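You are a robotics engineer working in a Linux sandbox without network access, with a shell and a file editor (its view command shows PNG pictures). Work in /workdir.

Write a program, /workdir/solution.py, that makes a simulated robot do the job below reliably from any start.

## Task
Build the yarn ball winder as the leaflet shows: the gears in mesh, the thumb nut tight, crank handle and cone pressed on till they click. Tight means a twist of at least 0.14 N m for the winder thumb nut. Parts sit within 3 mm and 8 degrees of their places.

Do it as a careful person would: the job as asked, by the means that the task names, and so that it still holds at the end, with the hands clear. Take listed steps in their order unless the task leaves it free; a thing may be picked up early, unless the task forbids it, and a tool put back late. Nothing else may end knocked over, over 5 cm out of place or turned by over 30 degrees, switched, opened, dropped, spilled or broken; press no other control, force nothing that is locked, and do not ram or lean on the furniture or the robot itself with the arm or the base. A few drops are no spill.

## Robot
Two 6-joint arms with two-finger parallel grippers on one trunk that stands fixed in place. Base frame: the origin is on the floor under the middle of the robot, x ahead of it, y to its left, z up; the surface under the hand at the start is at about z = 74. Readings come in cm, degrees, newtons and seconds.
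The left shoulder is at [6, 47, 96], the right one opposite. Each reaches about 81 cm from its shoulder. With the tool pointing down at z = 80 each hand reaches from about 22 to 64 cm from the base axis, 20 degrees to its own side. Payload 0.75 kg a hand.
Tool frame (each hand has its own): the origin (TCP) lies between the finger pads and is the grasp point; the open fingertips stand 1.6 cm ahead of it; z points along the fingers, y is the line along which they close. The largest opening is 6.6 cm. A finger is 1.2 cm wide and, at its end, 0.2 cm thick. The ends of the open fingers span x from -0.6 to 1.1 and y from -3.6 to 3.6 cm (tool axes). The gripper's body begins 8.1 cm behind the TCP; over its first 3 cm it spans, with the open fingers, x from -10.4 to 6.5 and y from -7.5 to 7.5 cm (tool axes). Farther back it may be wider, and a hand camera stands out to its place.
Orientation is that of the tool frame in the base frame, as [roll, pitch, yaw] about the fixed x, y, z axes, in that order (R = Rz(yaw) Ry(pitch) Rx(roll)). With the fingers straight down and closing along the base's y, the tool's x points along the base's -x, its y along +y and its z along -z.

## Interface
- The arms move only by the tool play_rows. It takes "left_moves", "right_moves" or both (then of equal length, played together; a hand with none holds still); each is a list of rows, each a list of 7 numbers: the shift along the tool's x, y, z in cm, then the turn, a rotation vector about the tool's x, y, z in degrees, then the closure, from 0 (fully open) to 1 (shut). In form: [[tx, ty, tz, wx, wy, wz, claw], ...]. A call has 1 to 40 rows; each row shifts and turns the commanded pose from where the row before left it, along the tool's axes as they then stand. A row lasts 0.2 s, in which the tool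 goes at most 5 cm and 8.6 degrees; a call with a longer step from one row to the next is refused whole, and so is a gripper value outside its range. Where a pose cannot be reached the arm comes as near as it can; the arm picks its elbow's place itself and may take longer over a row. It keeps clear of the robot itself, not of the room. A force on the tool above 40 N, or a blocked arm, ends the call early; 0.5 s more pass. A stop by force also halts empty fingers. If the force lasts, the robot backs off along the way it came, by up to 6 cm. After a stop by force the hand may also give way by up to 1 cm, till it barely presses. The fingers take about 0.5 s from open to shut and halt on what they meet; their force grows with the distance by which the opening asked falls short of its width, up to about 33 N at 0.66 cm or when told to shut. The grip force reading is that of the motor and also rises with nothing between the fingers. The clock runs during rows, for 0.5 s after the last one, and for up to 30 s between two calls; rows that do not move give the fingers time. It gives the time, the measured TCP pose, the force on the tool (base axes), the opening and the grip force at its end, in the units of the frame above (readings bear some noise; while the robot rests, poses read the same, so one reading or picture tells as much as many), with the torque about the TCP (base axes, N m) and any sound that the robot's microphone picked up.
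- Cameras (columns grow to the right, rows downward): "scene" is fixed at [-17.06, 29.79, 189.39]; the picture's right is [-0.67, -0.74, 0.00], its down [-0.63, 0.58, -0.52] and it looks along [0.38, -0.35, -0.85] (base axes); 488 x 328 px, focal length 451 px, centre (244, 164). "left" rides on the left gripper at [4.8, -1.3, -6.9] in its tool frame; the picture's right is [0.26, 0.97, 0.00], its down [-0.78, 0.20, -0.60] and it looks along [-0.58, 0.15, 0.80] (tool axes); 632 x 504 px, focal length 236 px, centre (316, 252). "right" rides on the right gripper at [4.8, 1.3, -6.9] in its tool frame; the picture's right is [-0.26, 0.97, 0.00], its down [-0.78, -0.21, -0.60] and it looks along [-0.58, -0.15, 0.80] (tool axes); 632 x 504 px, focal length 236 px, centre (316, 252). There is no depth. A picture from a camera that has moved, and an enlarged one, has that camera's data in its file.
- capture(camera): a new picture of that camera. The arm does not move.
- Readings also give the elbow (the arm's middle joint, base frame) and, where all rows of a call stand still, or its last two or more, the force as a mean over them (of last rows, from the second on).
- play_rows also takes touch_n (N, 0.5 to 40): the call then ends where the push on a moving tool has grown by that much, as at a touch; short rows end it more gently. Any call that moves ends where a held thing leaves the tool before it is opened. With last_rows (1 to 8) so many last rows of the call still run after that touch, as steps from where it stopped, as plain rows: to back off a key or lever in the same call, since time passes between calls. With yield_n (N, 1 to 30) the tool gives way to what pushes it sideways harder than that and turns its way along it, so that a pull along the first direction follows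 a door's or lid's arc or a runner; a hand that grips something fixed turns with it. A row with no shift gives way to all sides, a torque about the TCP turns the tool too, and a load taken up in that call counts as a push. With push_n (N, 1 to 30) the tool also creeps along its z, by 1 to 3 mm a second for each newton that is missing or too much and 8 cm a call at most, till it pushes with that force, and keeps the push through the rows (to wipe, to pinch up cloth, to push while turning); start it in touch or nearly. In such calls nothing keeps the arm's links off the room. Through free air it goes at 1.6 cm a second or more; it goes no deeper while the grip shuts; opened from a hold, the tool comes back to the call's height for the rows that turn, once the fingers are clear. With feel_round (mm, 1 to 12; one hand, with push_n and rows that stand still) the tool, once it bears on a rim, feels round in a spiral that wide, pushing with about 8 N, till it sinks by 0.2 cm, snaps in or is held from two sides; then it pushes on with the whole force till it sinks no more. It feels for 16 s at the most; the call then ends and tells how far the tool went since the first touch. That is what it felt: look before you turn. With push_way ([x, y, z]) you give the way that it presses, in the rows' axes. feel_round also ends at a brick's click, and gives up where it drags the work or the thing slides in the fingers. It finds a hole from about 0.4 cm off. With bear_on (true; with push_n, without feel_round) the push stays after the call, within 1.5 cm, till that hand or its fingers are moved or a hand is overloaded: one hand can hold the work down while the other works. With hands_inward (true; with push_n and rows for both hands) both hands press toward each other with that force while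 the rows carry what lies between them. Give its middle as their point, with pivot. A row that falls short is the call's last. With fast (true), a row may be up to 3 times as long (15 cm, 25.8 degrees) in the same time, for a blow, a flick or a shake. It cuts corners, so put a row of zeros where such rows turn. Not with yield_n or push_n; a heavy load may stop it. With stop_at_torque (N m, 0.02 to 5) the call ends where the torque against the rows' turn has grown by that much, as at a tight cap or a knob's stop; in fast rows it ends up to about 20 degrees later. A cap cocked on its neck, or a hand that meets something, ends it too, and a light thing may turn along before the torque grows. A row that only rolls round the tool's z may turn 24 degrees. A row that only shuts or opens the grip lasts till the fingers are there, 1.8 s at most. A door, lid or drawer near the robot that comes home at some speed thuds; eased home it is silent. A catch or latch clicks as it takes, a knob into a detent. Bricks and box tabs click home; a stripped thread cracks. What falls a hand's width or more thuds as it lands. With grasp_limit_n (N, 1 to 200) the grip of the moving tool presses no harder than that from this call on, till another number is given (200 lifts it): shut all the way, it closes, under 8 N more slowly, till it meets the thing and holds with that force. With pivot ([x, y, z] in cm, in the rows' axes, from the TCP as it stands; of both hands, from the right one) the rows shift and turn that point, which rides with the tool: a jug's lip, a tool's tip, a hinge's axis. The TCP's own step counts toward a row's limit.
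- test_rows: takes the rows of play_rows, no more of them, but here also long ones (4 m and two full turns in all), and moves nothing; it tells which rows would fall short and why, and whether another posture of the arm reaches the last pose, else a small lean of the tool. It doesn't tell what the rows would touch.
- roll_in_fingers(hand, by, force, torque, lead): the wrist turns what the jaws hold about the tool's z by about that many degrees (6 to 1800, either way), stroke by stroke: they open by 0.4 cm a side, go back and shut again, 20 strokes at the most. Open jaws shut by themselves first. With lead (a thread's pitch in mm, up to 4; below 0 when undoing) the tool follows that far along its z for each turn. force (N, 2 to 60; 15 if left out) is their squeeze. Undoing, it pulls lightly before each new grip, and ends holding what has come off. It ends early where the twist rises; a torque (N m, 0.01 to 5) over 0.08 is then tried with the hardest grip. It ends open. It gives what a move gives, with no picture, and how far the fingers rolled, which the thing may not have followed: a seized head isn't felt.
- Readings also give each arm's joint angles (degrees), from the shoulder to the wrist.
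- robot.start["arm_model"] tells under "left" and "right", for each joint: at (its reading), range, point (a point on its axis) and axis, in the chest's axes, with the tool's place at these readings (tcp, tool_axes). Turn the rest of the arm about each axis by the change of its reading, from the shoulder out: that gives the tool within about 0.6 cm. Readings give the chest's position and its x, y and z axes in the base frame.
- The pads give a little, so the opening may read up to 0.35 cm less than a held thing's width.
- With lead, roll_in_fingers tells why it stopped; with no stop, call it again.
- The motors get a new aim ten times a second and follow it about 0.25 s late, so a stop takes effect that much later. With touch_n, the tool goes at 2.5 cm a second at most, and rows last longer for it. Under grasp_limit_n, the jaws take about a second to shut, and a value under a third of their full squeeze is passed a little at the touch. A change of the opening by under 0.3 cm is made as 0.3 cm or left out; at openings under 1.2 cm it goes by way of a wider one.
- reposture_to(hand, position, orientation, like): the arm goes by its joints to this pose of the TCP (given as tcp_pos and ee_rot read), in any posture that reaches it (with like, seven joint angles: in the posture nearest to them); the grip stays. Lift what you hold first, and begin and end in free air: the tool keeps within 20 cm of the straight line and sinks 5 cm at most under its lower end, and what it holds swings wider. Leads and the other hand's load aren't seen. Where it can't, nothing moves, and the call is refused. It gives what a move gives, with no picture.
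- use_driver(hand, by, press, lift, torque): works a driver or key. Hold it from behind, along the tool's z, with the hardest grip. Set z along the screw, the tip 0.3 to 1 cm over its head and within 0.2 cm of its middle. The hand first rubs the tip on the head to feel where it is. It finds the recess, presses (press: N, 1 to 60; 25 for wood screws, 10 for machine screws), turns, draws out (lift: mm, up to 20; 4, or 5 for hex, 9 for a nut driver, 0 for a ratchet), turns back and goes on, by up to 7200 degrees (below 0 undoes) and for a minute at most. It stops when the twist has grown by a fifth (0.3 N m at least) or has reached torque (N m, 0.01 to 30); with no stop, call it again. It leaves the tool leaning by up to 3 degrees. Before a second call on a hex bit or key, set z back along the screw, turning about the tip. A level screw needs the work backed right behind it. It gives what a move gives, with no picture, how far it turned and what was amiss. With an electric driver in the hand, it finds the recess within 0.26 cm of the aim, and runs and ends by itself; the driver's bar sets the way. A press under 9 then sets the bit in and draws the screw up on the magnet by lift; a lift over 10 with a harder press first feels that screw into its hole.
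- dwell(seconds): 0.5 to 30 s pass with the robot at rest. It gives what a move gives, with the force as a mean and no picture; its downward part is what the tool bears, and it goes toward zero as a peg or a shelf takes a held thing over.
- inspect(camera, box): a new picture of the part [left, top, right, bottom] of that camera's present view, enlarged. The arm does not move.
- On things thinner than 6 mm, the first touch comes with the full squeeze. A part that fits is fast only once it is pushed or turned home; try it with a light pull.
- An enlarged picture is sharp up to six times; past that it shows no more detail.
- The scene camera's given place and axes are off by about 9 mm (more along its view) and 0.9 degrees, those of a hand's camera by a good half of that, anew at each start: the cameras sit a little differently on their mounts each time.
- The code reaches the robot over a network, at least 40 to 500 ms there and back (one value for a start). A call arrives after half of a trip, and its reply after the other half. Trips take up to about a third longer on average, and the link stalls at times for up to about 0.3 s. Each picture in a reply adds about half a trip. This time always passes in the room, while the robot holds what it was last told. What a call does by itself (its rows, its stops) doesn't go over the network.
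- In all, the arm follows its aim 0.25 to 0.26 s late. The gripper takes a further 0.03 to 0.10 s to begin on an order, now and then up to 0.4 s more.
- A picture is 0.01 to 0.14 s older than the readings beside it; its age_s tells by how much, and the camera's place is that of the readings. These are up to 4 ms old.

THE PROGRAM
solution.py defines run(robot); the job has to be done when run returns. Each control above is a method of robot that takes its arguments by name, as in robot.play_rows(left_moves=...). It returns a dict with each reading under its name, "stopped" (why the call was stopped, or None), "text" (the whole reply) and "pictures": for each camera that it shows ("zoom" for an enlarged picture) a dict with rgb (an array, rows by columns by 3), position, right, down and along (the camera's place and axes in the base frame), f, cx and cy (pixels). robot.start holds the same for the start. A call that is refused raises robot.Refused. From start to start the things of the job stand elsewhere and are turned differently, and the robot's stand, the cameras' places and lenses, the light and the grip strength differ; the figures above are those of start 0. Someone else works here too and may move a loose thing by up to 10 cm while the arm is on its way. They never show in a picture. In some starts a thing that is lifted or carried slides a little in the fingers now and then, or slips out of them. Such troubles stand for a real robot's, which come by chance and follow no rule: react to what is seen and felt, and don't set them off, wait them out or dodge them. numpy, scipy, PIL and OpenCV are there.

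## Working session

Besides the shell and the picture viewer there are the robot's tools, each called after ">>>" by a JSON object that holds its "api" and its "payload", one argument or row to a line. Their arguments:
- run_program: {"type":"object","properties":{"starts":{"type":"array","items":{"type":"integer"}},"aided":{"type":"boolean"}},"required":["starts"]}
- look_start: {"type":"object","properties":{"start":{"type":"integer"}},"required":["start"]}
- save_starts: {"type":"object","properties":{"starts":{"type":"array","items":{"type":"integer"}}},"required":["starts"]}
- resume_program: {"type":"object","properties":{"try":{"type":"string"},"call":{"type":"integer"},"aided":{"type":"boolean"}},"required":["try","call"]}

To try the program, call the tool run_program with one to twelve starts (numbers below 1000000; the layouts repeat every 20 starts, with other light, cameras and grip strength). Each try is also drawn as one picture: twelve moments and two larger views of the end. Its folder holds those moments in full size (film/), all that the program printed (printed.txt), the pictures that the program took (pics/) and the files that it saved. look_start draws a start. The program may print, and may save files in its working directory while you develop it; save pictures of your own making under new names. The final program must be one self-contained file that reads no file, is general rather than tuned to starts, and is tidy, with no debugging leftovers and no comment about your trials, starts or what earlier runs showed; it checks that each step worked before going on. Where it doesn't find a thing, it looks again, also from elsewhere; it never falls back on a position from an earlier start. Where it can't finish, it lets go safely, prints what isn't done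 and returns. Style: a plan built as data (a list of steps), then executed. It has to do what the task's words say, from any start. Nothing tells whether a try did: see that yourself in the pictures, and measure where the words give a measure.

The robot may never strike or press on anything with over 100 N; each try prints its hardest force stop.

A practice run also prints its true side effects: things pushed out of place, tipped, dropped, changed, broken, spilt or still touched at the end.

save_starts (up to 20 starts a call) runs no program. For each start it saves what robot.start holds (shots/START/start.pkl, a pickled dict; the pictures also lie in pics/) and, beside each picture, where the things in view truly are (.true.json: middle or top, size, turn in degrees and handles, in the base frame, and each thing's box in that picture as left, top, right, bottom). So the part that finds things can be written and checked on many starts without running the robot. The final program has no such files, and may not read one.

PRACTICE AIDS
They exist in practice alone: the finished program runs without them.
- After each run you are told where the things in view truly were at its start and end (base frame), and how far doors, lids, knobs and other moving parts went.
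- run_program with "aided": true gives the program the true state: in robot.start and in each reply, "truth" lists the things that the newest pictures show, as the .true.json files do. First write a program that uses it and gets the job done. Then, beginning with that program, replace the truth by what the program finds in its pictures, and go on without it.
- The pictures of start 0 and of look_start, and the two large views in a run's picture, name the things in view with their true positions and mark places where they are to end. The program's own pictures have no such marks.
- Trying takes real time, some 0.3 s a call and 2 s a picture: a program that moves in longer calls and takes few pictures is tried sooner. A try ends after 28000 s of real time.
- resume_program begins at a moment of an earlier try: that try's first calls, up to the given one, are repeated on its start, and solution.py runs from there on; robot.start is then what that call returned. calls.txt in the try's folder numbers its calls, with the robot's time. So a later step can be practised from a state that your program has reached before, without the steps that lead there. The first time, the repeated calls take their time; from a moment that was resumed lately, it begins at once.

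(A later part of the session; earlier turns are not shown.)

```bash
cd /workdir && ls && cat build.sh && wc -l m/*.py && cat m/a_geometry.py m/b_shapes.py
```

```text
__pycache__
armfit.py
base1.pkl
base2.pkl
build.sh
cal.pkl
calib.py
dv.py
dv2.py
fing.pkl
m
mont.py
parts0.py
pics
runs
shots
solution.py
src
start0
t1.py
t10.py
t11.py
t12.py
t13.py
t14.py
t15.py
t16.py
t17.py
t18.py
t2.py
t3.py
t4.py
t5.py
t6.py
t7.py
t8.py
t9.py
tab.py
v
x_survey.py
#!/bin/bash
# usage: build.sh [extra files...]  -> solution.py
cd /workdir && cat m/[a-w]_*.py "$@" > solution.py && python -m py_compile solution.py
  116 m/a_geometry.py
  216 m/b_shapes.py
  173 m/c_arm.py
  162 m/d_vision.py
   82 m/e_things.py
  205 m/f_finding.py
  954 total
"""Builds the yarn ball winder.

Both hand cameras survey the table. Every thing is found by its colour and then measured by
laying a model of its edges over the picture. The fixed base of the winder doubles as the
target on which the arms and their cameras are calibrated. PLAN, at the end, lists the steps.

Lengths are in cm, angles in radians, poses are 4 x 4 matrices in the robot's base frame.
"""
from collections import namedtuple

import cv2
import numpy as np
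from scipy.spatial import ConvexHull
from scipy.spatial.transform import Rotation

DEG = np.pi / 180
TABLE = 74.0
UP = np.array([0.0, 0.0, 1.0])


class Setback(Exception):
    """An attempt did not work out; the step may be tried again."""


# ---------------------------------------------------------------- geometry

def rot_x(a):
    c, s = np.cos(a), np.sin(a)
    return np.array([[1, 0, 0], [0, c, -s], [0, s, c]])


def rot_y(a):
    c, s = np.cos(a), np.sin(a)
    return np.array([[c, 0, s], [0, 1, 0], [-s, 0, c]])


def rot_z(a):
    c, s = np.cos(a), np.sin(a)
    return np.array([[c, -s, 0], [s, c, 0], [0, 0, 1]])


def turn_matrix(vector):
    return cv2.Rodrigues(np.array(vector, float))[0]


def turn_vector(matrix):
    return Rotation.from_matrix(matrix).as_rotvec()


def frame(turn=np.eye(3), place=(0, 0, 0)):
    pose = np.eye(4)
    pose[:3, :3], pose[:3, 3] = turn, place
    return pose


def invert(pose):
    return frame(pose[:3, :3].T, -pose[:3, :3].T @ pose[:3, 3])


def apply(pose, points):
    return np.asarray(points, float) @ pose[:3, :3].T + pose[:3, 3]


def shifted(pose, by):
    return frame(place=by) @ pose


def backed(tool, by):
    """The tool pose drawn back along its fingers."""
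    return tool @ frame(place=(0, 0, -by))


def twist(step, centre):
    """The motion that turns by step[3:] about centre and then shifts by step[:3]."""
    turn = turn_matrix(step[3:])
    return frame(turn, centre - turn @ centre + step[:3])


def difference(goal, start, centre):
    """The twist about centre that takes start to goal."""
    motion = goal @ invert(start)
    return np.r_[apply(motion, centre) - centre, turn_vector(motion[:3, :3])]


def unit(vectors):
    return vectors / np.maximum(np.linalg.norm(vectors, axis=-1, keepdims=True), 1e-12)


def tilt_of(pose):
    return np.arccos(np.clip(pose[2, 2], -1, 1))


def heading_of(pose):
    return np.arctan2(pose[1, 0], pose[0, 0])


def around(count):
    return np.arange(count) * 2 * np.pi / count


def circle(radius, z, count, at=(0, 0)):
    a = around(count)
    return np.c_[at[0] + radius * np.cos(a), at[1] + radius * np.sin(a), np.full(count, z)]


def spread(shift, turn, axes=np.eye(3)):
    """Weight matrix of a pose that is known to these deviations (cm, degrees) along the axes."""
    deviations = np.r_[np.broadcast_to(shift, 3), np.broadcast_to(turn, 3) * DEG]
    both = np.kron(np.eye(2), axes)
    return both @ np.diag(deviations ** -2.0) @ both.T


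def hand_pose(place, heading, tilt):
    """Fingers down, leaning by tilt towards heading (both in degrees), camera on the near side."""
    return frame(rot_z(heading * DEG) @ rot_y(np.pi - tilt * DEG), place)


# ---------------------------------------------------------------- models of the things

class Shape:
    """Convex solids, together with the edges that a camera can see on them."""

    def __init__(self):
        self.faces = []
        self.corners = np.zeros((0, 3))
        self.points = np.zeros((0, 3))
        self.tangents = np.zeros((0, 3))
        self.flanks = np.zeros((0, 6))

    @property
    def middle(self):
        return (self.corners.min(0) + self.corners.max(0)) / 2

    @property
    def radius(self):
        return np.linalg.norm(self.corners - self.middle, axis=1).max()

    def solid(self, corners):
        self.faces.append(np.unique(ConvexHull(corners).equations.round(5), axis=0))
        self.corners = np.r_[self.corners, corners]
        return self

    def box(self, xs, ys, zs):
        return self.solid([[x, y, z] for x in xs for y in ys for z in zs])

    def lathe(self, profile, at=(0, 0), outline=5):
        """A turned body from (radius, z) pairs, with that many outline points for each stretch."""
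        for (r0, z0), (r1, z1) in zip(profile, profile[1:]):
            if z1 > z0:
                self.solid(np.r_[circle(r0, z0, 16, at), circle(r1, z1, 16, at)])
                for t in (np.arange(outline) + 0.5) / max(outline, 1):
                    row = [*at, r0 + (r1 - r0) * t, z0 + (z1 - z0) * t, (r1 - r0) / (z1 - z0)]
                    self.flanks = np.r_[self.flanks, [row + [-1], row + [1]]]
        return self

    def edge(self, points, tangents):
        self.points = np.r_[self.points, points]
        self.tangents = np.r_[self.tangents, unit(tangents)]
        return self

    def loop(self, points):
        return self.edge(points, np.roll(points, -1, 0) - np.roll(points, 1, 0))

    def ring(self, radius, z, count=32, at=(0, 0)):
        return self.loop(circle(radius, z, count, at))

    def line(self, a, b, count):
        a, b = np.array(a, float), np.array(b, float)
        return self.edge(a + np.outer((np.arange(count) + 0.5) / count, b - a), np.tile(b - a, (count, 1)))

    def rectangle(self, xs, ys, z, counts):
        for x in xs:
            self.line((x, ys[0], z), (x, ys[1], z), counts[1])
        for y in ys:
            self.line((xs[0], y, z), (xs[1], y, z), counts[0])
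        return self

    def teeth(self, count, profile, z):
        """The outline of gear teeth, from (radius, half width) pairs."""
        for angle in around(count):
            for side in (-1, 1):
                flank = np.array([[r, side * w, z] for r, w in profile]) @ rot_z(angle).T
                for a, b in zip(flank, flank[1:]):
                    self.line(a, b, 1)
            self.edge([rot_z(angle) @ [profile[-1][0], 0, z]], rot_z(angle)[:, 1:2].T)
        return self

    def outline(self, eye):
        """Points and tangents of the edges, and of the turned bodies' outlines as seen from eye."""
        at, (radius, z, slope, side) = self.flanks[:, :2], self.flanks[:, 2:].T
        towards = eye[:2] - at
        cosine = (radius + slope * (eye[2] - z)) / np.linalg.norm(towards, axis=1)
        angle = np.arctan2(towards[:, 1], towards[:, 0]) + side * np.arccos(np.clip(cosine, -1, 1))
        out = np.c_[np.cos(angle), np.sin(angle)]
        real = abs(cosine) < 1
        points = np.c_[at + out * radius[:, None], z]
        tangents = unit(np.c_[out * slope[:, None], np.ones(len(z))])
        return np.r_[self.points, points[real]], np.r_[self.tangents, tangents[real]]

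    def hides(self, points, eye, margin=-0.01):
        """Which of the points the solids, grown by margin, hide from the eye."""
        hidden = np.zeros(len(points), bool)
        for faces in self.faces:
            a = points @ faces[:, :3].T + faces[:, 3] - margin
            b = faces[:, :3] @ eye + faces[:, 3] - margin
            crossing = a / np.where(a == b, 1e-9, a - b)
            enter = np.where((a > 0) & (b < 0), crossing, 0).max(1)
            leave = np.where((a < 0) & (b > 0), crossing, 1).min(1)
            hidden |= (enter < leave) & ~((a > 0) & (b > 0)).any(1)
        return hidden

    def distance(self, points):
        return np.min([(points @ faces[:, :3].T + faces[:, 3]).max(1) for faces in self.faces], axis=0)


DECK = 2.0
PLAIN_AXLE, THREADED_AXLE, MORTISE = (-3.025, 0), (6.21, 0), (-11.22, 0)
CRANK_PIN = (4.43, 0)


def base_shape():
    xs, ys = (-13.5, 13.5), (-4.5, 4.5)
    shape = Shape().box(xs, ys, (0, DECK)).rectangle(xs, ys, DECK, (36, 14)).rectangle(xs, ys, 0, (16, 8))
    for x in (-12.25, 12.25):
        for y in (-3.32, 3.32):
            shape.ring(0.44, DECK + 0.02, 10, (x, y))
    shape.rectangle((MORTISE[0] - 0.44, MORTISE[0] + 0.44), (-0.74, 0.74), DECK, (3, 4))
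    for at, top, plain in ((PLAIN_AXLE, 4.17, 4.0), (THREADED_AXLE, 5.1, 3.8)):
        shape.lathe([(0.39, DECK), (0.39, DECK + plain)], at, 8)
        shape.lathe([(0.39, DECK + plain), (0.39, DECK + top - 0.1)], at, 0)
        shape.ring(0.29, DECK + top, 10, at).ring(0.39, DECK, 10, at)
    return shape


def spacer_shape():
    shape = Shape().lathe([(1.1, 0), (1.1, 0.93)], outline=4).lathe([(1.1, 0.93), (1.03, 1)], outline=0)
    return shape.ring(1.1, 0.07).ring(1.1, 0.93).ring(1.03, 1).ring(0.506, 1, 24).ring(0.506, 0, 24)


def nut_shape():
    shape = Shape().lathe([(0.8, 0), (0.8, 0.36)], outline=0).lathe([(1.4, 0.36), (1.4, 1.22)], outline=3)
    return shape.ring(1.4, 0.36, 48).ring(1.4, 1.22, 48).ring(1.34, 1.3, 24).ring(0.52, 1.3, 24)


def small_gear_shape():
    shape = Shape().lathe([(3.15, 0), (3.15, 1)], outline=0)
    shape.teeth(14, [(2.28, 0.3), (2.6, 0.324), (2.85, 0.268), (3.15, 0.104)], 1)
    shape.lathe([(1.6, 1), (1.6, 2.15), (0.95, 2.15), (0.95, 3.45)], outline=4)
    shape.lathe([(1.02, 3.6), (0.85, 4)], outline=0)
    return shape.ring(1.6, 1).ring(1.6, 2.15).ring(0.95, 2.15, 20).ring(0.85, 4, 24)


def large_gear_shape():
    shape = Shape().lathe([(6.75, 0), (6.75, 1)], outline=0)
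    shape.teeth(32, [(5.88, 0.31), (6.2, 0.32), (6.45, 0.27), (6.75, 0.1)], 1)
    shape.lathe([(1.5, 1), (1.5, 2.75)], outline=6).ring(1.5, 1).ring(1.5, 2.75, 40).ring(0.41, 2.75, 20)
    shape.lathe([(0.7, 1), (0.7, 1.2)], CRANK_PIN, 0).lathe([(0.29, 1.2), (0.29, 3.4)], CRANK_PIN, 8)
    return shape.ring(0.7, 1.2, 20, CRANK_PIN).ring(0.22, 3.4, 8, CRANK_PIN)


def crank_shape():
    shape = Shape().lathe([(0.79, 0), (0.79, 2.37)], outline=10)
    shape.lathe([(0.79, 2.37), (0.96, 3.5), (0.95, 4.3), (0.42, 4.9)], outline=4)
    return shape.ring(0.79, 0, 24).ring(0.79, 2.37, 16).ring(0.42, 4.9, 12).ring(0.39, 0, 12)


def cone_shape():
    shape = Shape().lathe([(3.5, 0), (3.5, 0.31)], outline=0).lathe([(2, 0.31), (2, 1.76)], outline=3)
    shape.lathe([(2, 1.76), (1.57, 8.32)], outline=18).lathe([(1.57, 8.32), (1.7, 8.58), (1.7, 8.9)], outline=1)
    return shape.ring(3.5, 0, 48).ring(3.5, 0.31, 48).ring(2, 0.31, 24).ring(1.62, 9, 28).ring(1.15, 0, 20)


def guide_shape():
    """The origin lies in the shoulder above the tenon."""
    xs, ys, top = (-0.79, 0.79), (-0.95, 0.95), 8.05
    shape = Shape().box(xs, ys, (0, top)).rectangle(xs, ys, top, (5, 5)).rectangle(xs, ys, 0, (5, 5))
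    shape.box((-0.15, 0.15), (-1, 1), (top, 10)).box((-0.42, 0.42), (-0.72, 0.72), (-1.6, 0))
    for x in xs:
        for y in ys:
            shape.line((x, y, 0), (x, y, top), 16)
    return shape


def holder_shape():
    xs, ys = (-6, 6), (-2.4, 2.4)
    shape = Shape().box(xs, ys, (0, 1.8)).rectangle(xs, ys, 1.8, (22, 10)).rectangle(xs, ys, 0, (10, 5))
    return shape.lathe([(0.27, 1.8), (0.27, 3.2)], (3, 0), 3)


def leaflet_shape():
    """A tent card; its face looks along -y."""
    foot, ridge = [[x, y, 0] for x in (-21, 21) for y in (-9.65, 9.65)], [[-21, 0, 26.5], [21, 0, 26.5]]
    shape = Shape().solid(foot + ridge).line(foot[0], foot[2], 30)
    return shape.line(foot[0], (-21, -6.4, 9), 12).line(foot[2], (21, -6.4, 9), 12)


def finger_edges(opening):
    """The outline of the fingertips as the hand's own camera sees it."""
    shape = Shape().box((-1, 1), (-1, 1), (-1, 1))
    shape.faces = []
    for side in (-1, 1):
        near, far, outer = [np.array([x, side * (opening / 2 + y), 1.6])
                            for x, y in ((0.87, -0.01), (-0.1, -0.01), (0.87, 0.21))]
        shape.line(near, far, 8).line(far, far + 3 * np.array([-0.353, side * 0.098, -1]), 16)
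        shape.line(outer, outer + 3 * np.array([0.205, side * 0.434, -1]), 16)
    return shape


def finger_solids(opening):
    """What the fingers hide from the hand's own camera."""
    shape = Shape()
    sections = ((1.6, -0.1, 0.87, 0.0, 0.21), (-4.0, -2.3, 2.4, 0.4, 2.9), (-9.0, -2.5, 2.6, 0.4, 3.6))
    for side in (-1, 1):
        shape.solid([[x, side * (opening / 2 + y), z] for z, x0, x1, y0, y1 in sections
                     for x in (x0, x1) for y in (y0, y1)])
    return shape


def hand_points(opening):
    """Points on the fingers and the gripper's body, each with the room that it needs: x, y, z, room."""
    points = []
    for back in (0, 0.4, 0.8, 1.3, 1.9, 2.6, 3.4, 4.3, 5.3, 6.5, 8):
        for x in np.linspace(max(-0.6 - 0.27 * back, -2.6), 0.9 + 0.21 * back, 3 if back < 3 else 5):
            for y in np.linspace(0.1 * min(back, 4), 0.3 + 0.43 * back, 2 if back < 3 else 4):
                points += [[x, side * (opening / 2 + y), 1.6 - back, 0.08 + 0.05 * back] for side in (-1, 1)]
    for box in (((-3.5, 3.5), (-7.5, 7.5), (-11, -8.1)), ((-10.4, -3.5), (-3, 3), (-14, -8.1)),
                ((3.5, 6.5), (-2.5, 2.5), (-11, -6.5)), ((-3.5, 3.5), (-3.5, 3.5), (-22, -11))):
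        xs, ys, zs = [np.linspace(low, high, int((high - low) / 2) + 2) for low, high in box]
        points += [[x, y, z, 0.7] for x in xs for y in ys for z in zs
                   if x in box[0] or y in box[1] or z in box[2]]
    return np.array(points)
```

```bash
cd /workdir && cat m/c_arm.py m/d_vision.py
```

```text
# ---------------------------------------------------------------- the arms

UPPER_ARM, FOREARM, HAND, ELBOW_BEND = 30.585, 30.0, 19.98, 11.227 * DEG
JOINT_LOW = np.array([-150, -95, 24, -168, 10, -168]) * DEG
JOINT_HIGH = np.array([150, 66, 165, 168, 120, 168]) * DEG
FULL_OPENING = 6.6


def chain(shoulder, q):
    """The place and axis of each of the six joints, and the tool's pose."""
    waist = rot_z(q[0])
    elbow = shoulder + UPPER_ARM * (waist @ rot_y(q[1] + ELBOW_BEND))[:, 2]
    forearm = waist @ rot_y(q[1] + q[2])
    wrist = elbow + FOREARM * forearm[:, 2]
    rolled = forearm @ rot_z(q[3])
    tool = rolled @ rot_y(q[4]) @ rot_z(q[5])
    places = np.array([shoulder, shoulder, elbow, wrist, wrist, wrist])
    axes = np.array([UP, waist[:, 1], waist[:, 1], forearm[:, 2], rolled[:, 1], tool[:, 2]])
    return places, axes, frame(tool, wrist + HAND * tool[:, 2])


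def joints_for(shoulder, poses):
    """Joint angles for a pose or a stack of poses; the arm comes out straight where it is too short."""
    turn = poses[..., :3, :3]
    wrist = poses[..., :3, 3] - HAND * turn[..., 2] - shoulder
    reach = np.clip(np.linalg.norm(wrist, axis=-1), 1, UPPER_ARM + FOREARM - 1e-9)
    waist = np.arctan2(wrist[..., 1], wrist[..., 0])
    lift = (np.arctan2(np.hypot(wrist[..., 0], wrist[..., 1]), wrist[..., 2]) - ELBOW_BEND
            - np.arccos((UPPER_ARM ** 2 + reach ** 2 - FOREARM ** 2) / (2 * UPPER_ARM * reach)))
    elbow = np.arccos((reach ** 2 - UPPER_ARM ** 2 - FOREARM ** 2) / (2 * UPPER_ARM * FOREARM)) + ELBOW_BEND
    forearm = Rotation.from_euler("ZY", np.stack([waist, lift + elbow], -1)).as_matrix()
    rest = np.swapaxes(forearm, -1, -2) @ turn
    return np.stack([waist, lift, elbow, np.arctan2(rest[..., 1, 2], rest[..., 0, 2]),
                     np.arccos(np.clip(rest[..., 2, 2], -1, 1)),
                     np.arctan2(rest[..., 2, 1], -rest[..., 2, 0])], -1)


def joint_room(q):
    """How far the nearest joint is from the end of its usable range."""
    return np.minimum(q - JOINT_LOW, JOINT_HIGH - q).min(-1)


def gravity_load(shoulder, q):
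    """The torque of the arm's own weight on each joint, in N m."""
    places, axes, tool = chain(shoulder, q)
    elbow, wrist = places[2], places[3]
    load = np.zeros(6)
    for mass, centre, joints in ((0.8, 0.35 * shoulder + 0.65 * elbow, 2), (0.73, 0.37 * elbow + 0.63 * wrist, 3),
                                 (0.73, apply(tool, (-0.9, 0, -10.3)), 6)):
        lever = (centre - places[:joints]) / 100
        load[:joints] += 9.81 * mass * (axes[:joints, 1] * lever[:, 0] - axes[:joints, 0] * lever[:, 1])
    return load


class Arm:
    """One arm: what its readings mean, and how its soft joints are brought to a pose.

    errors holds the joints' offsets (6), their give under the arm's weight (6), and the twist
    of the camera on its mount (6). fix is what the latest look at the base adds to that.
    lag is reading minus order for each joint when it last moved up (row 0) or down (row 1).
    """

    def __init__(self, robot, side):
        self.robot, self.side = robot, side
        self.shoulder = np.array(robot.start["chest position"]) + [6, 47 if side == "left" else -47, 0]
        self.errors, self.fix = np.zeros(18), np.eye(4)
        self.lag = np.array([[-0.15, 0.25, 0.05, -0.08, -0.2, -0.2], [0.18, 1.6, 0.5, 0.12, 0.35, 0.2]]) * DEG
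        self.falling = np.zeros(6, bool)
        self.claw, self.held = 0.0, None
        self.read(robot.start)
        self.order = self.joints
        self.given_mount = invert(chain(self.shoulder, self.joints)[2]) @ camera_of(robot.start["pictures"][side])

    def read(self, reply):
        turn = Rotation.from_euler("xyz", reply[self.side + "_ee_rot"], degrees=True).as_matrix()
        self.joints = joints_for(self.shoulder, frame(turn, reply[self.side + "_tcp_pos"]))
        self.opening = reply[self.side + "_gripper_width"]
        self.reply = reply

    def misreading(self, q, errors):
        return errors[:6] + errors[6:12] * gravity_load(self.shoulder, q)

    def tool_at(self, q, errors):
        return chain(self.shoulder, q + self.misreading(q, errors))[2]

    def mount(self, errors):
        return twist(errors[12:], self.given_mount[:3, 3]) @ self.given_mount

    @property
    def pose(self):
        """Where the tool truly is."""
        return self.fix @ self.tool_at(self.joints, self.errors)

    def joints_at(self, pose):
        """The joint readings at which the tool truly has this pose."""
        q = joints_for(self.shoulder, invert(self.fix) @ pose)
        return q - self.misreading(q - self.misreading(q, self.errors), self.errors)

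    def rows_to(self, orders):
        """Rows that lead through the ordered joint angles, each within the limits of one row."""
        rows, last = [], self.order
        for order in orders:
            for count in range(1, 60):
                poses = [chain(self.shoulder, last + (order - last) * k / count)[2] for k in range(count + 1)]
                steps = [invert(a) @ b for a, b in zip(poses, poses[1:])]
                steps = np.array([np.r_[step[:3, 3], turn_vector(step[:3, :3]) / DEG] for step in steps])
                if (np.linalg.norm(steps.reshape(-1, 2, 3), axis=2) < (4.8, 8.4)).all():
                    break
            rows += [[*map(float, step), self.claw] for step in steps]
            last = order
        return rows

    def play(self, orders, rest=1):
        rows = self.rows_to(orders) + [[0.0] * 6 + [self.claw]] * rest
        for first in range(0, len(rows), 40):
            self.read(self.robot.play_rows(**{self.side + "_moves": rows[first:first + 40]}))
            if self.reply["stopped"]:
                why = self.reply["stopped"]
                self.anchor()
                raise Setback(f"the {self.side} arm {why}")
        if len(orders):
            self.order = orders[-1]

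    def anchor(self):
        """Makes the commanded pose known again by ordering the pose that the arm already has."""
        self.order = self.joints
        try:
            self.read(self.robot.reposture_to(hand=self.side, position=list(self.reply[self.side + "_tcp_pos"]),
                                              orientation=list(self.reply[self.side + "_ee_rot"])))
        except self.robot.Refused:
            pass

    def follow(self, path, rest=1):
        """Leads the joint readings along the path, ordering each joint ahead by its friction."""
        orders, last = [], self.joints
        for q in path:
            moves = abs(q - last) > 0.05 * DEG
            self.falling = np.where(moves, q < last, self.falling)
            last = np.where(moves, q, last)
            orders.append(q - np.where(self.falling, self.lag[1], self.lag[0]))
        self.play(orders, rest)

    def learn_lag(self):
        """Call this after a gentle move through free air."""
        surprise = self.joints - self.order - np.where(self.falling, self.lag[1], self.lag[0])
        self.lag += np.clip(surprise, -DEG, DEG) * np.where([~self.falling, self.falling], 0.8, 0.4)
        self.lag[1] = np.maximum(self.lag[1], self.lag[0] + 0.1 * DEG)

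    def glide(self, goal, step=1.0, rest=1):
        """Moves the tool along a straight line, step cm a row."""
        start = self.pose
        way = difference(goal, start, start[:3, 3])
        count = int(max(np.linalg.norm(way[:3]) / step, np.linalg.norm(way[3:]) / (4 * DEG))) + 1
        shares = np.r_[np.arange(1, count) / count, 1 - 0.3 / count, 1]
        path = np.array([self.joints_at(twist(way * share, start[:3, 3]) @ start) for share in shares])
        if joint_room(path).min() < -6 * DEG:
            raise Setback(f"the {self.side} arm cannot reach that far")
        self.follow(path, rest)

    def settle(self, goal, point=(0, 0, 0), within=0.05, tries=5, step=1.0):
        """Glides to the goal through free air and corrects until the given point of the tool is there."""
        for _ in range(tries):
            self.glide(goal, step)
            self.learn_lag()
            miss = apply(self.pose, point) - apply(goal, point)
            if np.hypot(*miss[:2]) < within and abs(miss[2]) < 2 * within:
                break

    def grip(self, opening):
        self.claw = float(np.clip(1 - opening / FULL_OPENING, 0, 1))
        self.play([], rest=2)


# ---------------------------------------------------------------- measuring in pictures

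GAMMA = 2.2
Fit = namedtuple("Fit", "pose weight score count")


def camera_of(picture):
    axes = np.array([picture["right"], picture["down"], picture["along"]], float).T
    return frame(Rotation.from_matrix(axes).as_matrix(), picture["position"])


def sample(image, pixels):
    pixels = pixels.astype(np.float32) - 0.5
    return cv2.remap(image, pixels[..., 0], pixels[..., 1], cv2.INTER_LINEAR, borderMode=cv2.BORDER_REPLICATE)


class View:
    """A picture from a hand camera. Its pose follows the arm's calibration as that improves."""

    def __init__(self, arm, picture):
        self.arm, self.joints = arm, arm.joints
        self.rgb = np.asarray(picture["rgb"])
        self.focal, self.centre = picture["f"], np.array([picture["cx"], picture["cy"]])
        self.fingers = finger_solids(arm.opening)
        self.light = cv2.GaussianBlur((self.rgb.astype(np.float32) + 4) ** GAMMA, (0, 0), 0.8)
        self.soft = cv2.GaussianBlur(np.sqrt(self.rgb.astype(np.float32) + 4), (0, 0), 0.8)
        self.grains = {}
        self.update(arm.fix)

    def update(self, fix=np.eye(4)):
        self.tool = fix @ self.arm.tool_at(self.joints, self.arm.errors)
        self.camera = self.tool @ self.arm.mount(self.arm.errors)
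        self.eye = self.camera[:3, 3]

    def pixels(self, points):
        local = apply(invert(self.camera), points)
        return local[..., :2] / np.maximum(local[..., 2:], 1e-3) * self.focal + self.centre

    def ray(self, pixel):
        return self.camera[:3, :3] @ np.r_[(pixel - self.centre) / self.focal, 1]

    def scale(self, point):
        """Pixels to the cm at that point."""
        return self.focal / max((point - self.eye) @ self.camera[:3, 2], 1)

    def shows(self, points, screens=(), past_fingers=True):
        """Which points lie in the picture and are hidden neither by the fingers nor by the screens."""
        pixels = self.pixels(points)
        shown = ((pixels > 3) & (pixels < np.array(self.rgb.shape[1::-1]) - 3)).all(1)
        solids = [(thing.shape, thing.pose, 0.03) for thing in screens]
        for shape, pose, margin in solids + [(self.fingers, self.tool, 0.1)] * past_fingers:
            back = invert(pose)
            shown[shown] = ~shape.hides(apply(back, points[shown]), apply(back, self.eye), margin)
        return shown

    def edges(self, shape, pose, screens=()):
        """The shape's visible edge points: where they are, their pixels and their normals in the picture."""
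        eye = apply(invert(pose), self.eye)
        points, tangents = shape.outline(eye)
        open_ = ~shape.hides(points, eye)
        points, tangents = apply(pose, points[open_]), tangents[open_] @ pose[:3, :3].T
        shown = self.shows(points, screens, past_fingers=bool(shape.faces))
        points, pixels = points[shown], self.pixels(points[shown])
        along = self.pixels(points + 1e-3 * tangents[shown]) - pixels
        return points, pixels, unit(along[:, ::-1] * [-1, 1])

    def nearest_edges(self, pixels, normals, sigma):
        """For each pixel, the offset along its normal to the likeliest edge, and that edge's strength."""
        steps = np.arange(-int(2.5 * sigma) - 3, int(2.5 * sigma) + 4)
        lines = pixels[:, None] + steps[None, :, None] * normals[:, None]
        profile = sum(sample(self.light, lines + k * normals[:, None, ::-1] * [1, -1]) for k in (-1.5, 0, 1.5)) / 3
        slope = np.linalg.norm(profile[:, 2:] - profile[:, :-2], axis=2)
        contrast = np.linalg.norm(profile[:, 3:-1] ** (0.5 / GAMMA) - profile[:, 1:-3] ** (0.5 / GAMMA), axis=2)
        a, b, c = slope[:, :-2], slope[:, 1:-1], slope[:, 2:]
        offset = steps[2:-2] + np.clip(0.5 * (a - c) / np.minimum(a - 2 * b + c, -1e-6), -0.5, 0.5)
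        strength = contrast ** 2 / (contrast ** 2 + 0.64) * ((b >= a) & (b > c))
        best = np.arange(len(pixels)), (strength * np.exp(-0.5 * (offset / sigma) ** 2)).argmax(1)
        return offset[best], strength[best]

    def grain(self, shrink=1, faint=0.3):
        """The direction of the edge at each pixel as a doubled angle, fading out where edges are faint."""
        if (shrink, faint) not in self.grains:
            image = cv2.resize(self.soft, None, fx=1 / shrink, fy=1 / shrink, interpolation=cv2.INTER_AREA)
            gx, gy = cv2.Sobel(image, -1, 1, 0) / 8, cv2.Sobel(image, -1, 0, 1) / 8
            xx, yy, xy = [product.sum(2) for product in (gx * gx, gy * gy, gx * gy)]
            grain = np.dstack([xx - yy, 2 * xy]) / (xx + yy + faint ** 2)[..., None]
            self.grains[shrink, faint] = cv2.GaussianBlur(grain, (0, 0), 0.6)
        return self.grains[shrink, faint]


def doubled(normals):
    return np.c_[normals[:, 0] ** 2 - normals[:, 1] ** 2, 2 * normals[:, 0] * normals[:, 1]].astype(np.float32)


def search(view, shape, poses, reach, screens=(), level=True, faint=0.3):
    """Slides each pose across the picture by up to reach; returns the best places, best first.

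    With level, the poses keep their height; without, their distance from the camera.
    """
    found = []
    scale = view.scale(apply(poses[len(poses) // 2], shape.middle))
    shrink = int(np.clip(max(scale * min(shape.radius, 3) / 22, scale * reach / 45), 1, 6))
    span = int(min(reach * scale / shrink, 70)) + 1
    grain = np.pad(view.grain(shrink, faint), ((span, span), (span, span), (0, 0)))
    for pose in poses:
        points, pixels, normals = view.edges(shape, pose, screens)
        if len(pixels) < 12:
            continue
        keep = np.random.default_rng(0).permutation(len(pixels))[:140]
        total = sum(grain[y:y + 2 * span + 1, x:x + 2 * span + 1] @ direction for (x, y), direction in
                    zip(np.minimum(pixels[keep] // shrink, np.array(grain.shape[1::-1]) - 2 * span - 1).astype(int),
                        doubled(normals[keep])))
        row, column = np.unravel_index(total.argmax(), total.shape)
        middle = points.mean(0)
        ray = view.ray(view.pixels(middle) + (np.array([column, row]) - span) * shrink)
        axis = UP if level and unit(ray)[2] < -0.3 else view.camera[:3, 2]
        place = view.eye + ray * ((middle - view.eye) @ axis) / (ray @ axis)
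        found.append((total.max() / (len(keep) + 10), shifted(pose, place - middle)))
    return [pose for _, pose in sorted(found, key=lambda item: -item[0])]


def fit(views, shape, start, weight, screens=(), prior=None, slack=0.2):
    """Moves the shape until its edges lie on those in the views.

    weight tells how firmly the pose is tied to prior, slack how far off (cm) start may be.
    The result has the weight that the pictures alone give, and how well the edges agree (up to 1).
    """
    pose, prior = start, start if prior is None else prior
    evidence = np.zeros((6, 6))
    for share in (1, 0.7, 0.5, 0.3, 0.2, 0, 0):
        centre = apply(pose, shape.middle)
        terms = []
        for view in views:
            points, pixels, normals = view.edges(shape, pose, screens)
            if len(points) < 6:
                continue
            sigma = np.clip(share * slack * view.scale(centre), 1.1, 14)
            offset, strength = view.nearest_edges(pixels, normals, sigma)
            local = apply(invert(view.camera), points)
            across = np.c_[normals, -(normals * local[:, :2]).sum(1) / local[:, 2]] * view.focal / local[:, 2:]
            across = across @ view.camera[:3, :3].T
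            terms.append(np.c_[across, np.cross(points - centre, across), offset] / (0.5 * sigma))
            terms[-1] = np.c_[terms[-1], strength * min(1, 80 / len(points))]
        if not terms:
            return Fit(pose, evidence, 0.0, 0)
        terms = np.concatenate(terms)
        slopes, offset, strength = terms[:, :6], terms[:, 6], terms[:, 7]
        step, pull = np.zeros(6), weight @ difference(prior, pose, centre)
        for _ in range(4):
            trust = strength / (1 + 0.7 * (offset - slopes @ step) ** 2) ** 2
            evidence = slopes.T * trust @ slopes
            step = np.linalg.solve(evidence + weight, slopes.T * trust @ offset + pull)
        pose = twist(step, centre) @ pose
    agreement = np.concatenate([agreement_in(view, shape, pose, screens) for view in views])
    return Fit(pose, evidence, agreement.sum() / (len(agreement) + 5), len(agreement))


def agreement_in(view, shape, pose, screens):
    _, pixels, normals = view.edges(shape, pose, screens)
    return (sample(view.grain(), pixels[None])[0] * doubled(normals)).sum(1) if len(pixels) else np.zeros(0)
```

```bash
cd /workdir && cat m/e_things.py m/f_finding.py m/x_survey.py
```

```text
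# ---------------------------------------------------------------- the things of the job

# colour: ranges of log(red / green), log(green / blue) and log(green), each relative to the table.
# size: radius of the patch of colour that gives it away. rests: how it may lie on a flat top.
# headings: the turns about the vertical worth trying. twins: turns about its own axis that look much alike.
# grip: where the fingers take it.
Kind = namedtuple("Kind", "name shape colour size rests headings twins grip", defaults=(1, None))

# height: where on the axis. width: the thing's width there. floor: the fingertips stay above this
# height of the upright thing. sides: from how many sides it can be taken. leans: of the fingers to its axis.
Grip = namedtuple("Grip", "height width floor sides leans")

BROWN = ((0.28, 1.0), (0.03, 0.8), (-3, 0.0))
TAN = ((0.1, 0.55), (0.25, 1.1), (-1, 1))
BRASS = ((-0.12, 0.6), (0.22, 3), (-1.2, 2))
RED = ((0.75, 3), (-0.4, 0.55), (-3, 0.3))
BLACK = ((-0.25, 0.25), (-0.3, 0.3), (-4, -0.25))
CREAM = ((-0.1, 0.12), (-0.02, 0.35), (0.15, 2))
GREEN = ((-0.4, -0.07), (-0.08, 0.28), (-1.6, 0.1))

UPRIGHT = [frame()]
STEEP = (0, 10, 20, 30, 40, 48)
ANY_LEAN = (0, 12, 24, 34, 42, 48, 54, 60, 66, 74, 82, 90)


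def lying(tilt, height, roll=0):
    return frame(rot_y(tilt * DEG) @ rot_z(roll * DEG), (0, 0, height))


def with_guide(holder):
    """The holder's shape with the guide standing in it."""
    guide = guide_shape()
    holder.box((-3.79, -2.21), (-0.95, 0.95), (1.8, 9.85))
    return holder.edge(apply(GUIDE_IN_HOLDER, guide.points), guide.tangents)


GUIDE_IN_HOLDER = frame(place=(-3, 0, 1.8))
BASE = Kind("base", base_shape(), BROWN, 7, UPRIGHT, around(90)[:45], 2)
LEAFLET = Kind("leaflet", leaflet_shape(), CREAM, 12, UPRIGHT, np.arange(-115, -64, 3) * DEG)
FULL_HOLDER = Kind("holder", with_guide(holder_shape()), GREEN, 3.2, UPRIGHT, around(60))
HOLDER = Kind("holder", holder_shape(), GREEN, 3.2, UPRIGHT, around(60))
SPACER = Kind("spacer", spacer_shape(), BRASS, 1.1, UPRIGHT, [0], 1, Grip(0.85, 2.2, 0, 24, STEEP))
NUT = Kind("thumb nut", nut_shape(), BLACK, 1.4, UPRIGHT, [0], 1, Grip(1.1, 2.8, 0.1, 24, STEEP))
SMALL_GEAR = Kind("small gear", small_gear_shape(), RED, 2.8, UPRIGHT, around(70)[:5], 1,
                  Grip(2.0, 3.2, 1.05, 28, STEEP))
LARGE_GEAR = Kind("large gear", large_gear_shape(), TAN, 6.3, UPRIGHT, around(128)[:4], 32,
                  Grip(2.4, 3.0, 1.1, 32, STEEP))
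CRANK = Kind("crank handle", crank_shape(), BROWN, 1.4, [lying(87.3, 0.79), frame()], around(36), 1,
             Grip(3.75, 1.92, 0, 24, ANY_LEAN))
CONE = Kind("cone", cone_shape(), CREAM, 3.2, [lying(102, 3.42), frame()], around(48), 1,
            Grip(6.2, 3.42, 0, 24, ANY_LEAN))
GUIDE = Kind("yarn guide", guide_shape(), TAN, 1.8, [lying(90, 0.79), lying(90, 0.95, 90)], around(48), 1,
             Grip(6.3, 1.9, 0, 4, ANY_LEAN))


class Thing:
    """A thing and where it is: on its own, or carried by an arm or by another thing."""

    def __init__(self, kind, pose):
        self.kind, self.shape, self.name = kind, kind.shape, kind.name
        self.fitted = False
        self.put(pose)

    def put(self, pose, carrier=None):
        self.carrier = carrier
        self.local = pose if carrier is None else invert(carrier.pose) @ pose

    @property
    def pose(self):
        return self.local if self.carrier is None else self.carrier.pose @ self.local

    @property
    def middle(self):
        return apply(self.pose, self.shape.middle)


def resting(kind, rest, place, heading):
    """The pose in which the thing rests with its middle over place."""
    pose = frame(rot_z(heading)) @ rest
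    return shifted(pose, place - apply(pose, kind.shape.middle) * [1, 1, 0])


# ---------------------------------------------------------------- finding things

GRID_STEP = 0.25
GRID = np.stack(np.meshgrid(np.arange(15, 90, GRID_STEP), np.arange(-61, 30, GRID_STEP), indexing="ij"), -1)
Find = namedtuple("Find", "pose merit")


def grid_at(height, every=1):
    cells = GRID[::every, ::every]
    return np.dstack([cells, np.full(cells.shape[:2], height)])


def colours_at(view, points):
    """The colour at these points, in the terms of Kind.colour."""
    if not hasattr(view, "table_colour"):
        table = grid_at(TABLE, 6)[8:32].reshape(-1, 3)
        table = table[view.shows(table)]
        seen = sample(view.soft, view.pixels(table)[None])[0] if len(table) > 20 else view.soft.reshape(-1, 3)[::97]
        logs = 2 * np.log(seen)
        greyness = np.linalg.norm(np.diff(logs, axis=1), axis=1) + 0.3 * abs(logs[:, 1] - np.median(logs[:, 1]))
        view.table_colour = np.median(logs[greyness <= np.quantile(greyness, 0.6)], axis=0)
    logs = 2 * np.log(sample(view.soft, view.pixels(points))) - view.table_colour
    return np.stack([logs[..., 0] - logs[..., 1], logs[..., 1] - logs[..., 2], logs[..., 1]], -1)


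def likeness(view, kind, points):
    """From 0 to 1, how well the colour at these points suits the kind."""
    colours, (low, high) = colours_at(view, points), np.array(kind.colour).T
    return np.clip(np.minimum(colours - low, high - colours) / [0.08, 0.1, 0.25] + 0.5, 0, 1).prod(-1)


def patches(view, kind, screens, count):
    """The places on the table where the view has the best patches of the kind's colour and size."""
    height = TABLE + min(apply(kind.rests[0], kind.shape.middle)[2], 2 if kind is not LEAFLET else 0)
    coarse = grid_at(height, 2)
    shown = view.shows(coarse.reshape(-1, 3), screens).reshape(coarse.shape[:2]).astype(np.float32)
    shown = cv2.erode(cv2.resize(shown, GRID.shape[1::-1]), np.ones((3, 3)))
    like = (likeness(view, kind, grid_at(height)) * shown).astype(np.float32)
    sigma = kind.size / GRID_STEP
    merit = cv2.GaussianBlur(like, (0, 0), 0.55 * sigma) - 1.2 * cv2.GaussianBlur(like, (0, 0), 1.5 * sigma)
    places = []
    while len(places) < count and merit.max() > 0.04:
        place = GRID[np.unravel_index(merit.argmax(), merit.shape)]
        merit[np.linalg.norm(GRID - place, axis=2) < 1.3 * kind.size + 0.5] = 0
        places.append(np.r_[place, TABLE])
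    return places


def colour_share(view, kind, pose, screens):
    """How much of the thing, if it were there, has its colour."""
    corners = kind.shape.corners
    inner = apply(pose, np.r_[0.75 * corners + 0.25 * kind.shape.middle, 0.55 * corners + 0.45 * kind.shape.middle])
    inner = inner[view.shows(inner, screens)]
    return likeness(view, kind, inner[None]).mean() if len(inner) else 0.0


def rest_weight(kind, pose, height=0.12):
    """How firmly lying on a flat top fixes a pose. A rod may be propped up on something."""
    if tilt_of(pose) > 45 * DEG and kind is not CONE:
        return spread((3, 3, 0.5), 10)
    return spread((3, 3, height), (0.7, 0.7, 15))


def best_twin(views, kind, pose, screens):
    twins = [pose @ frame(rot_z(angle)) for angle in around(kind.twins)]
    return max(twins, key=lambda twin: sum(agreement_in(view, kind.shape, twin, screens).sum() for view in views))


def match(view, kind, place, reach, screens):
    """The best way in which the kind fits the view near place, or None."""
    fits = []
    for rest in kind.rests:
        headings = kind.headings if len(kind.rests) == 1 or tilt_of(rest) > 0 else [0]
        poses = search(view, kind.shape, [resting(kind, rest, place, h) for h in headings], reach, screens)
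        fits += [fit([view], kind.shape, pose, rest_weight(kind, pose), screens, slack=0.35)
                 for pose in poses[:1 if len(headings) < 6 else 3]]
    return max(fits, key=lambda found: found.score, default=None)


def merit_of(views, kind, pose, screens):
    """How well edges and colour agree with this pose in all the views that show the place."""
    total = weights = 0.0
    middle = apply(pose, kind.shape.middle)
    for view in views:
        sketch = apply(pose, kind.shape.corners)
        share = view.shows(sketch, screens).mean()
        if share > 0.4:
            found = fit([view], kind.shape, pose, spread((0.3, 0.3, 0.1), (0.5, 0.5, 2)), screens, slack=0.3)
            weight = share ** 2 * min(view.scale(middle) / 12, 1.5)
            total += weight * (found.score + 0.3 * colour_share(view, kind, found.pose, screens))
            weights += weight
    return total / (weights + 0.15)


def detect(views, kind, screens, extra_places=(), count=3):
    """Everything in the views that may be of this kind, the likeliest first."""
    finds = []
    for view in views:
        places = [(place, 0.6 * kind.size + 0.8) for place in patches(view, kind, screens, count)]
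        places += [(place, 5) for place in extra_places if view.shows(place[None] + UP, screens)[0]]
        for place, reach in places:
            found = match(view, kind, place, reach, screens)
            if found and found.score > 0.22:
                finds.append((found.score * min(found.count / 60, 1), found.pose))
    ranked = []
    for _, pose in sorted(finds, key=lambda item: -item[0])[:14]:
        same = [np.linalg.norm(apply(pose, kind.shape.middle) - apply(other.pose, kind.shape.middle)) < 0.5
                and pose[:3, 2] @ other.pose[:3, 2] > 0.98 and (kind.twins > 1 or pose[:3, 0] @ other.pose[:3, 0] > 0.98)
                for other in ranked]
        if not any(same):
            pose = best_twin(views, kind, pose, screens)
            ranked.append(Find(pose, merit_of(views, kind, pose, screens)))
    return sorted(ranked, key=lambda find: -find.merit)


# ---------------------------------------------------------------- calibration

# A thing's pose in the camera's frame, with its weight. fingers: the thing is the hand's own fingertips.
Sighting = namedtuple("Sighting", "arm joints seen weight fingers")

USUAL_ERRORS = np.r_[np.full(6, 1.5), 0.01, 0.15, 0.3, 1, 1, 0.01] * DEG
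USUAL_ERRORS = np.r_[USUAL_ERRORS, np.full(3, 0.4), np.full(3, 0.4 * DEG)]


def sighting(view, shape, found, fingers=False):
    """A sighting whose weight allows for what the arm's model leaves out."""
    lever = np.eye(6)
    lever[:3, 3:] = np.cross(apply(found.pose, shape.middle) - view.tool[:3, 3], np.eye(3))
    doubt = np.linalg.inv(spread(0.02, 0.25) if fingers else spread(0.06, 0.12))
    weight = np.linalg.inv(np.linalg.inv(found.weight + spread(30, 90)) + lever @ doubt @ lever.T)
    return Sighting(view.arm, view.joints, invert(view.camera) @ found.pose, weight, fingers)


def calibrate(arms, base, sightings):
    """Finds the arms' errors and the base's pose that explain all the sightings best."""
    def misfit(seen, errors, base_step):
        tool = seen.arm.tool_at(seen.joints, errors)
        pose = tool if seen.fingers else twist(base_step, base.pose[:3, 3]) @ base.pose
        centre = pose[:3, 3] if seen.fingers else apply(pose, base.shape.middle)
        return difference(tool @ seen.arm.mount(errors) @ seen.seen, pose, centre)

    for _ in range(3):
        level = difference(frame(rot_z(heading_of(base.pose)), np.r_[base.pose[:2, 3], TABLE]), base.pose,
                           base.pose[:3, 3])
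        firmness = np.r_[np.tile(USUAL_ERRORS, len(arms)), 50, 50, 0.05, 1e-4, 1e-4, 1] ** -2.0
        normal = np.diag(firmness)
        pull = firmness * np.r_[np.concatenate([-arm.errors for arm in arms]), level]
        for seen in sightings:
            columns = np.r_[18 * arms.index(seen.arm) + np.arange(18), np.arange(-6, 0)]
            miss = misfit(seen, seen.arm.errors, np.zeros(6))
            slopes = np.array([misfit(seen, seen.arm.errors + d[:18], d[18:]) - miss for d in np.eye(24) * 1e-5]) / 1e-5
            weight = seen.weight / (1 + miss @ seen.weight @ miss / 40)
            normal[np.ix_(columns, columns)] += slopes @ weight @ slopes.T
            pull[columns] -= slopes @ weight @ miss
        step = np.linalg.solve(normal, pull)
        for number, arm in enumerate(arms):
            arm.errors = arm.errors + step[18 * number:18 * number + 18]
        base.put(twist(step[-6:], base.pose[:3, 3]) @ base.pose)


def sight_fingers(views):
    """Measures the open fingertips in the mean of several like views, where only they stay sharp."""
    view = views[0]
    mean = View(view.arm, {"rgb": np.mean([other.rgb for other in views], axis=0), "f": view.focal,
                           "cx": view.centre[0], "cy": view.centre[1]})
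    shape = finger_edges(view.arm.opening)
    nearer = [shifted(mean.tool, mean.camera[:3, 2] * step) for step in np.arange(-1.8, 1.9, 0.2)]
    start = search(mean, shape, nearer, 1.5, level=False, faint=1.2)[0]
    found = fit([mean], shape, start, spread(1, 0.5), slack=0.1)
    return sighting(mean, shape, found, fingers=True), found


def sight_base(view, base, screens, reach):
    """Measures the base in a view in which it may be off by up to reach."""
    start = base.pose
    if reach > 0.5:
        turned = [twist(np.r_[0, 0, 0, 0, 0, a * DEG * reach / 5], base.middle) @ start for a in range(-8, 9, 2)]
        start = next(iter(search(view, base.shape, turned, reach, screens, level=False)), start)
    return fit([view], base.shape, start, spread(reach, reach), screens, slack=0.15 + 0.12 * reach)


def find_base(views):
    """The base's pose from the view that shows it best, before any calibration; or None."""
    fits = []
    for view in views:
        for place in patches(view, BASE, (), 1):
            poses = [resting(BASE, frame(), place, heading) for heading in BASE.headings]
            for pose in search(view, BASE.shape, poses, 6)[:2]:
                for twin in around(2):
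                    found = fit([view], BASE.shape, pose @ frame(rot_z(twin)), spread(3, 3), slack=1.2)
                    fits.append(fit([view], BASE.shape, found.pose, spread(3, 3), slack=0.5))
    fits = [found for found in fits if found.score > 0.45 and found.count > 150]
    return max(fits, key=lambda found: found.score * found.count).pose if fits else None


def find_leaflet(view):
    """The leaflet's pose from a view towards the back of the table, or None."""
    poses = [resting(LEAFLET, frame(), (x, y, TABLE), heading)
             for x in (60, 70, 80, 90) for y in range(-32, 13, 4) for heading in LEAFLET.headings]
    fits = [fit([view], LEAFLET.shape, pose, rest_weight(LEAFLET, pose), slack=1)
            for pose in search(view, LEAFLET.shape, poses, 5.5)[:12]]
    best = max(fits, key=lambda found: found.score * found.count, default=None)
    return best.pose if best and best.score > 0.5 else None
cat: m/x_survey.py: No such file or directory
```

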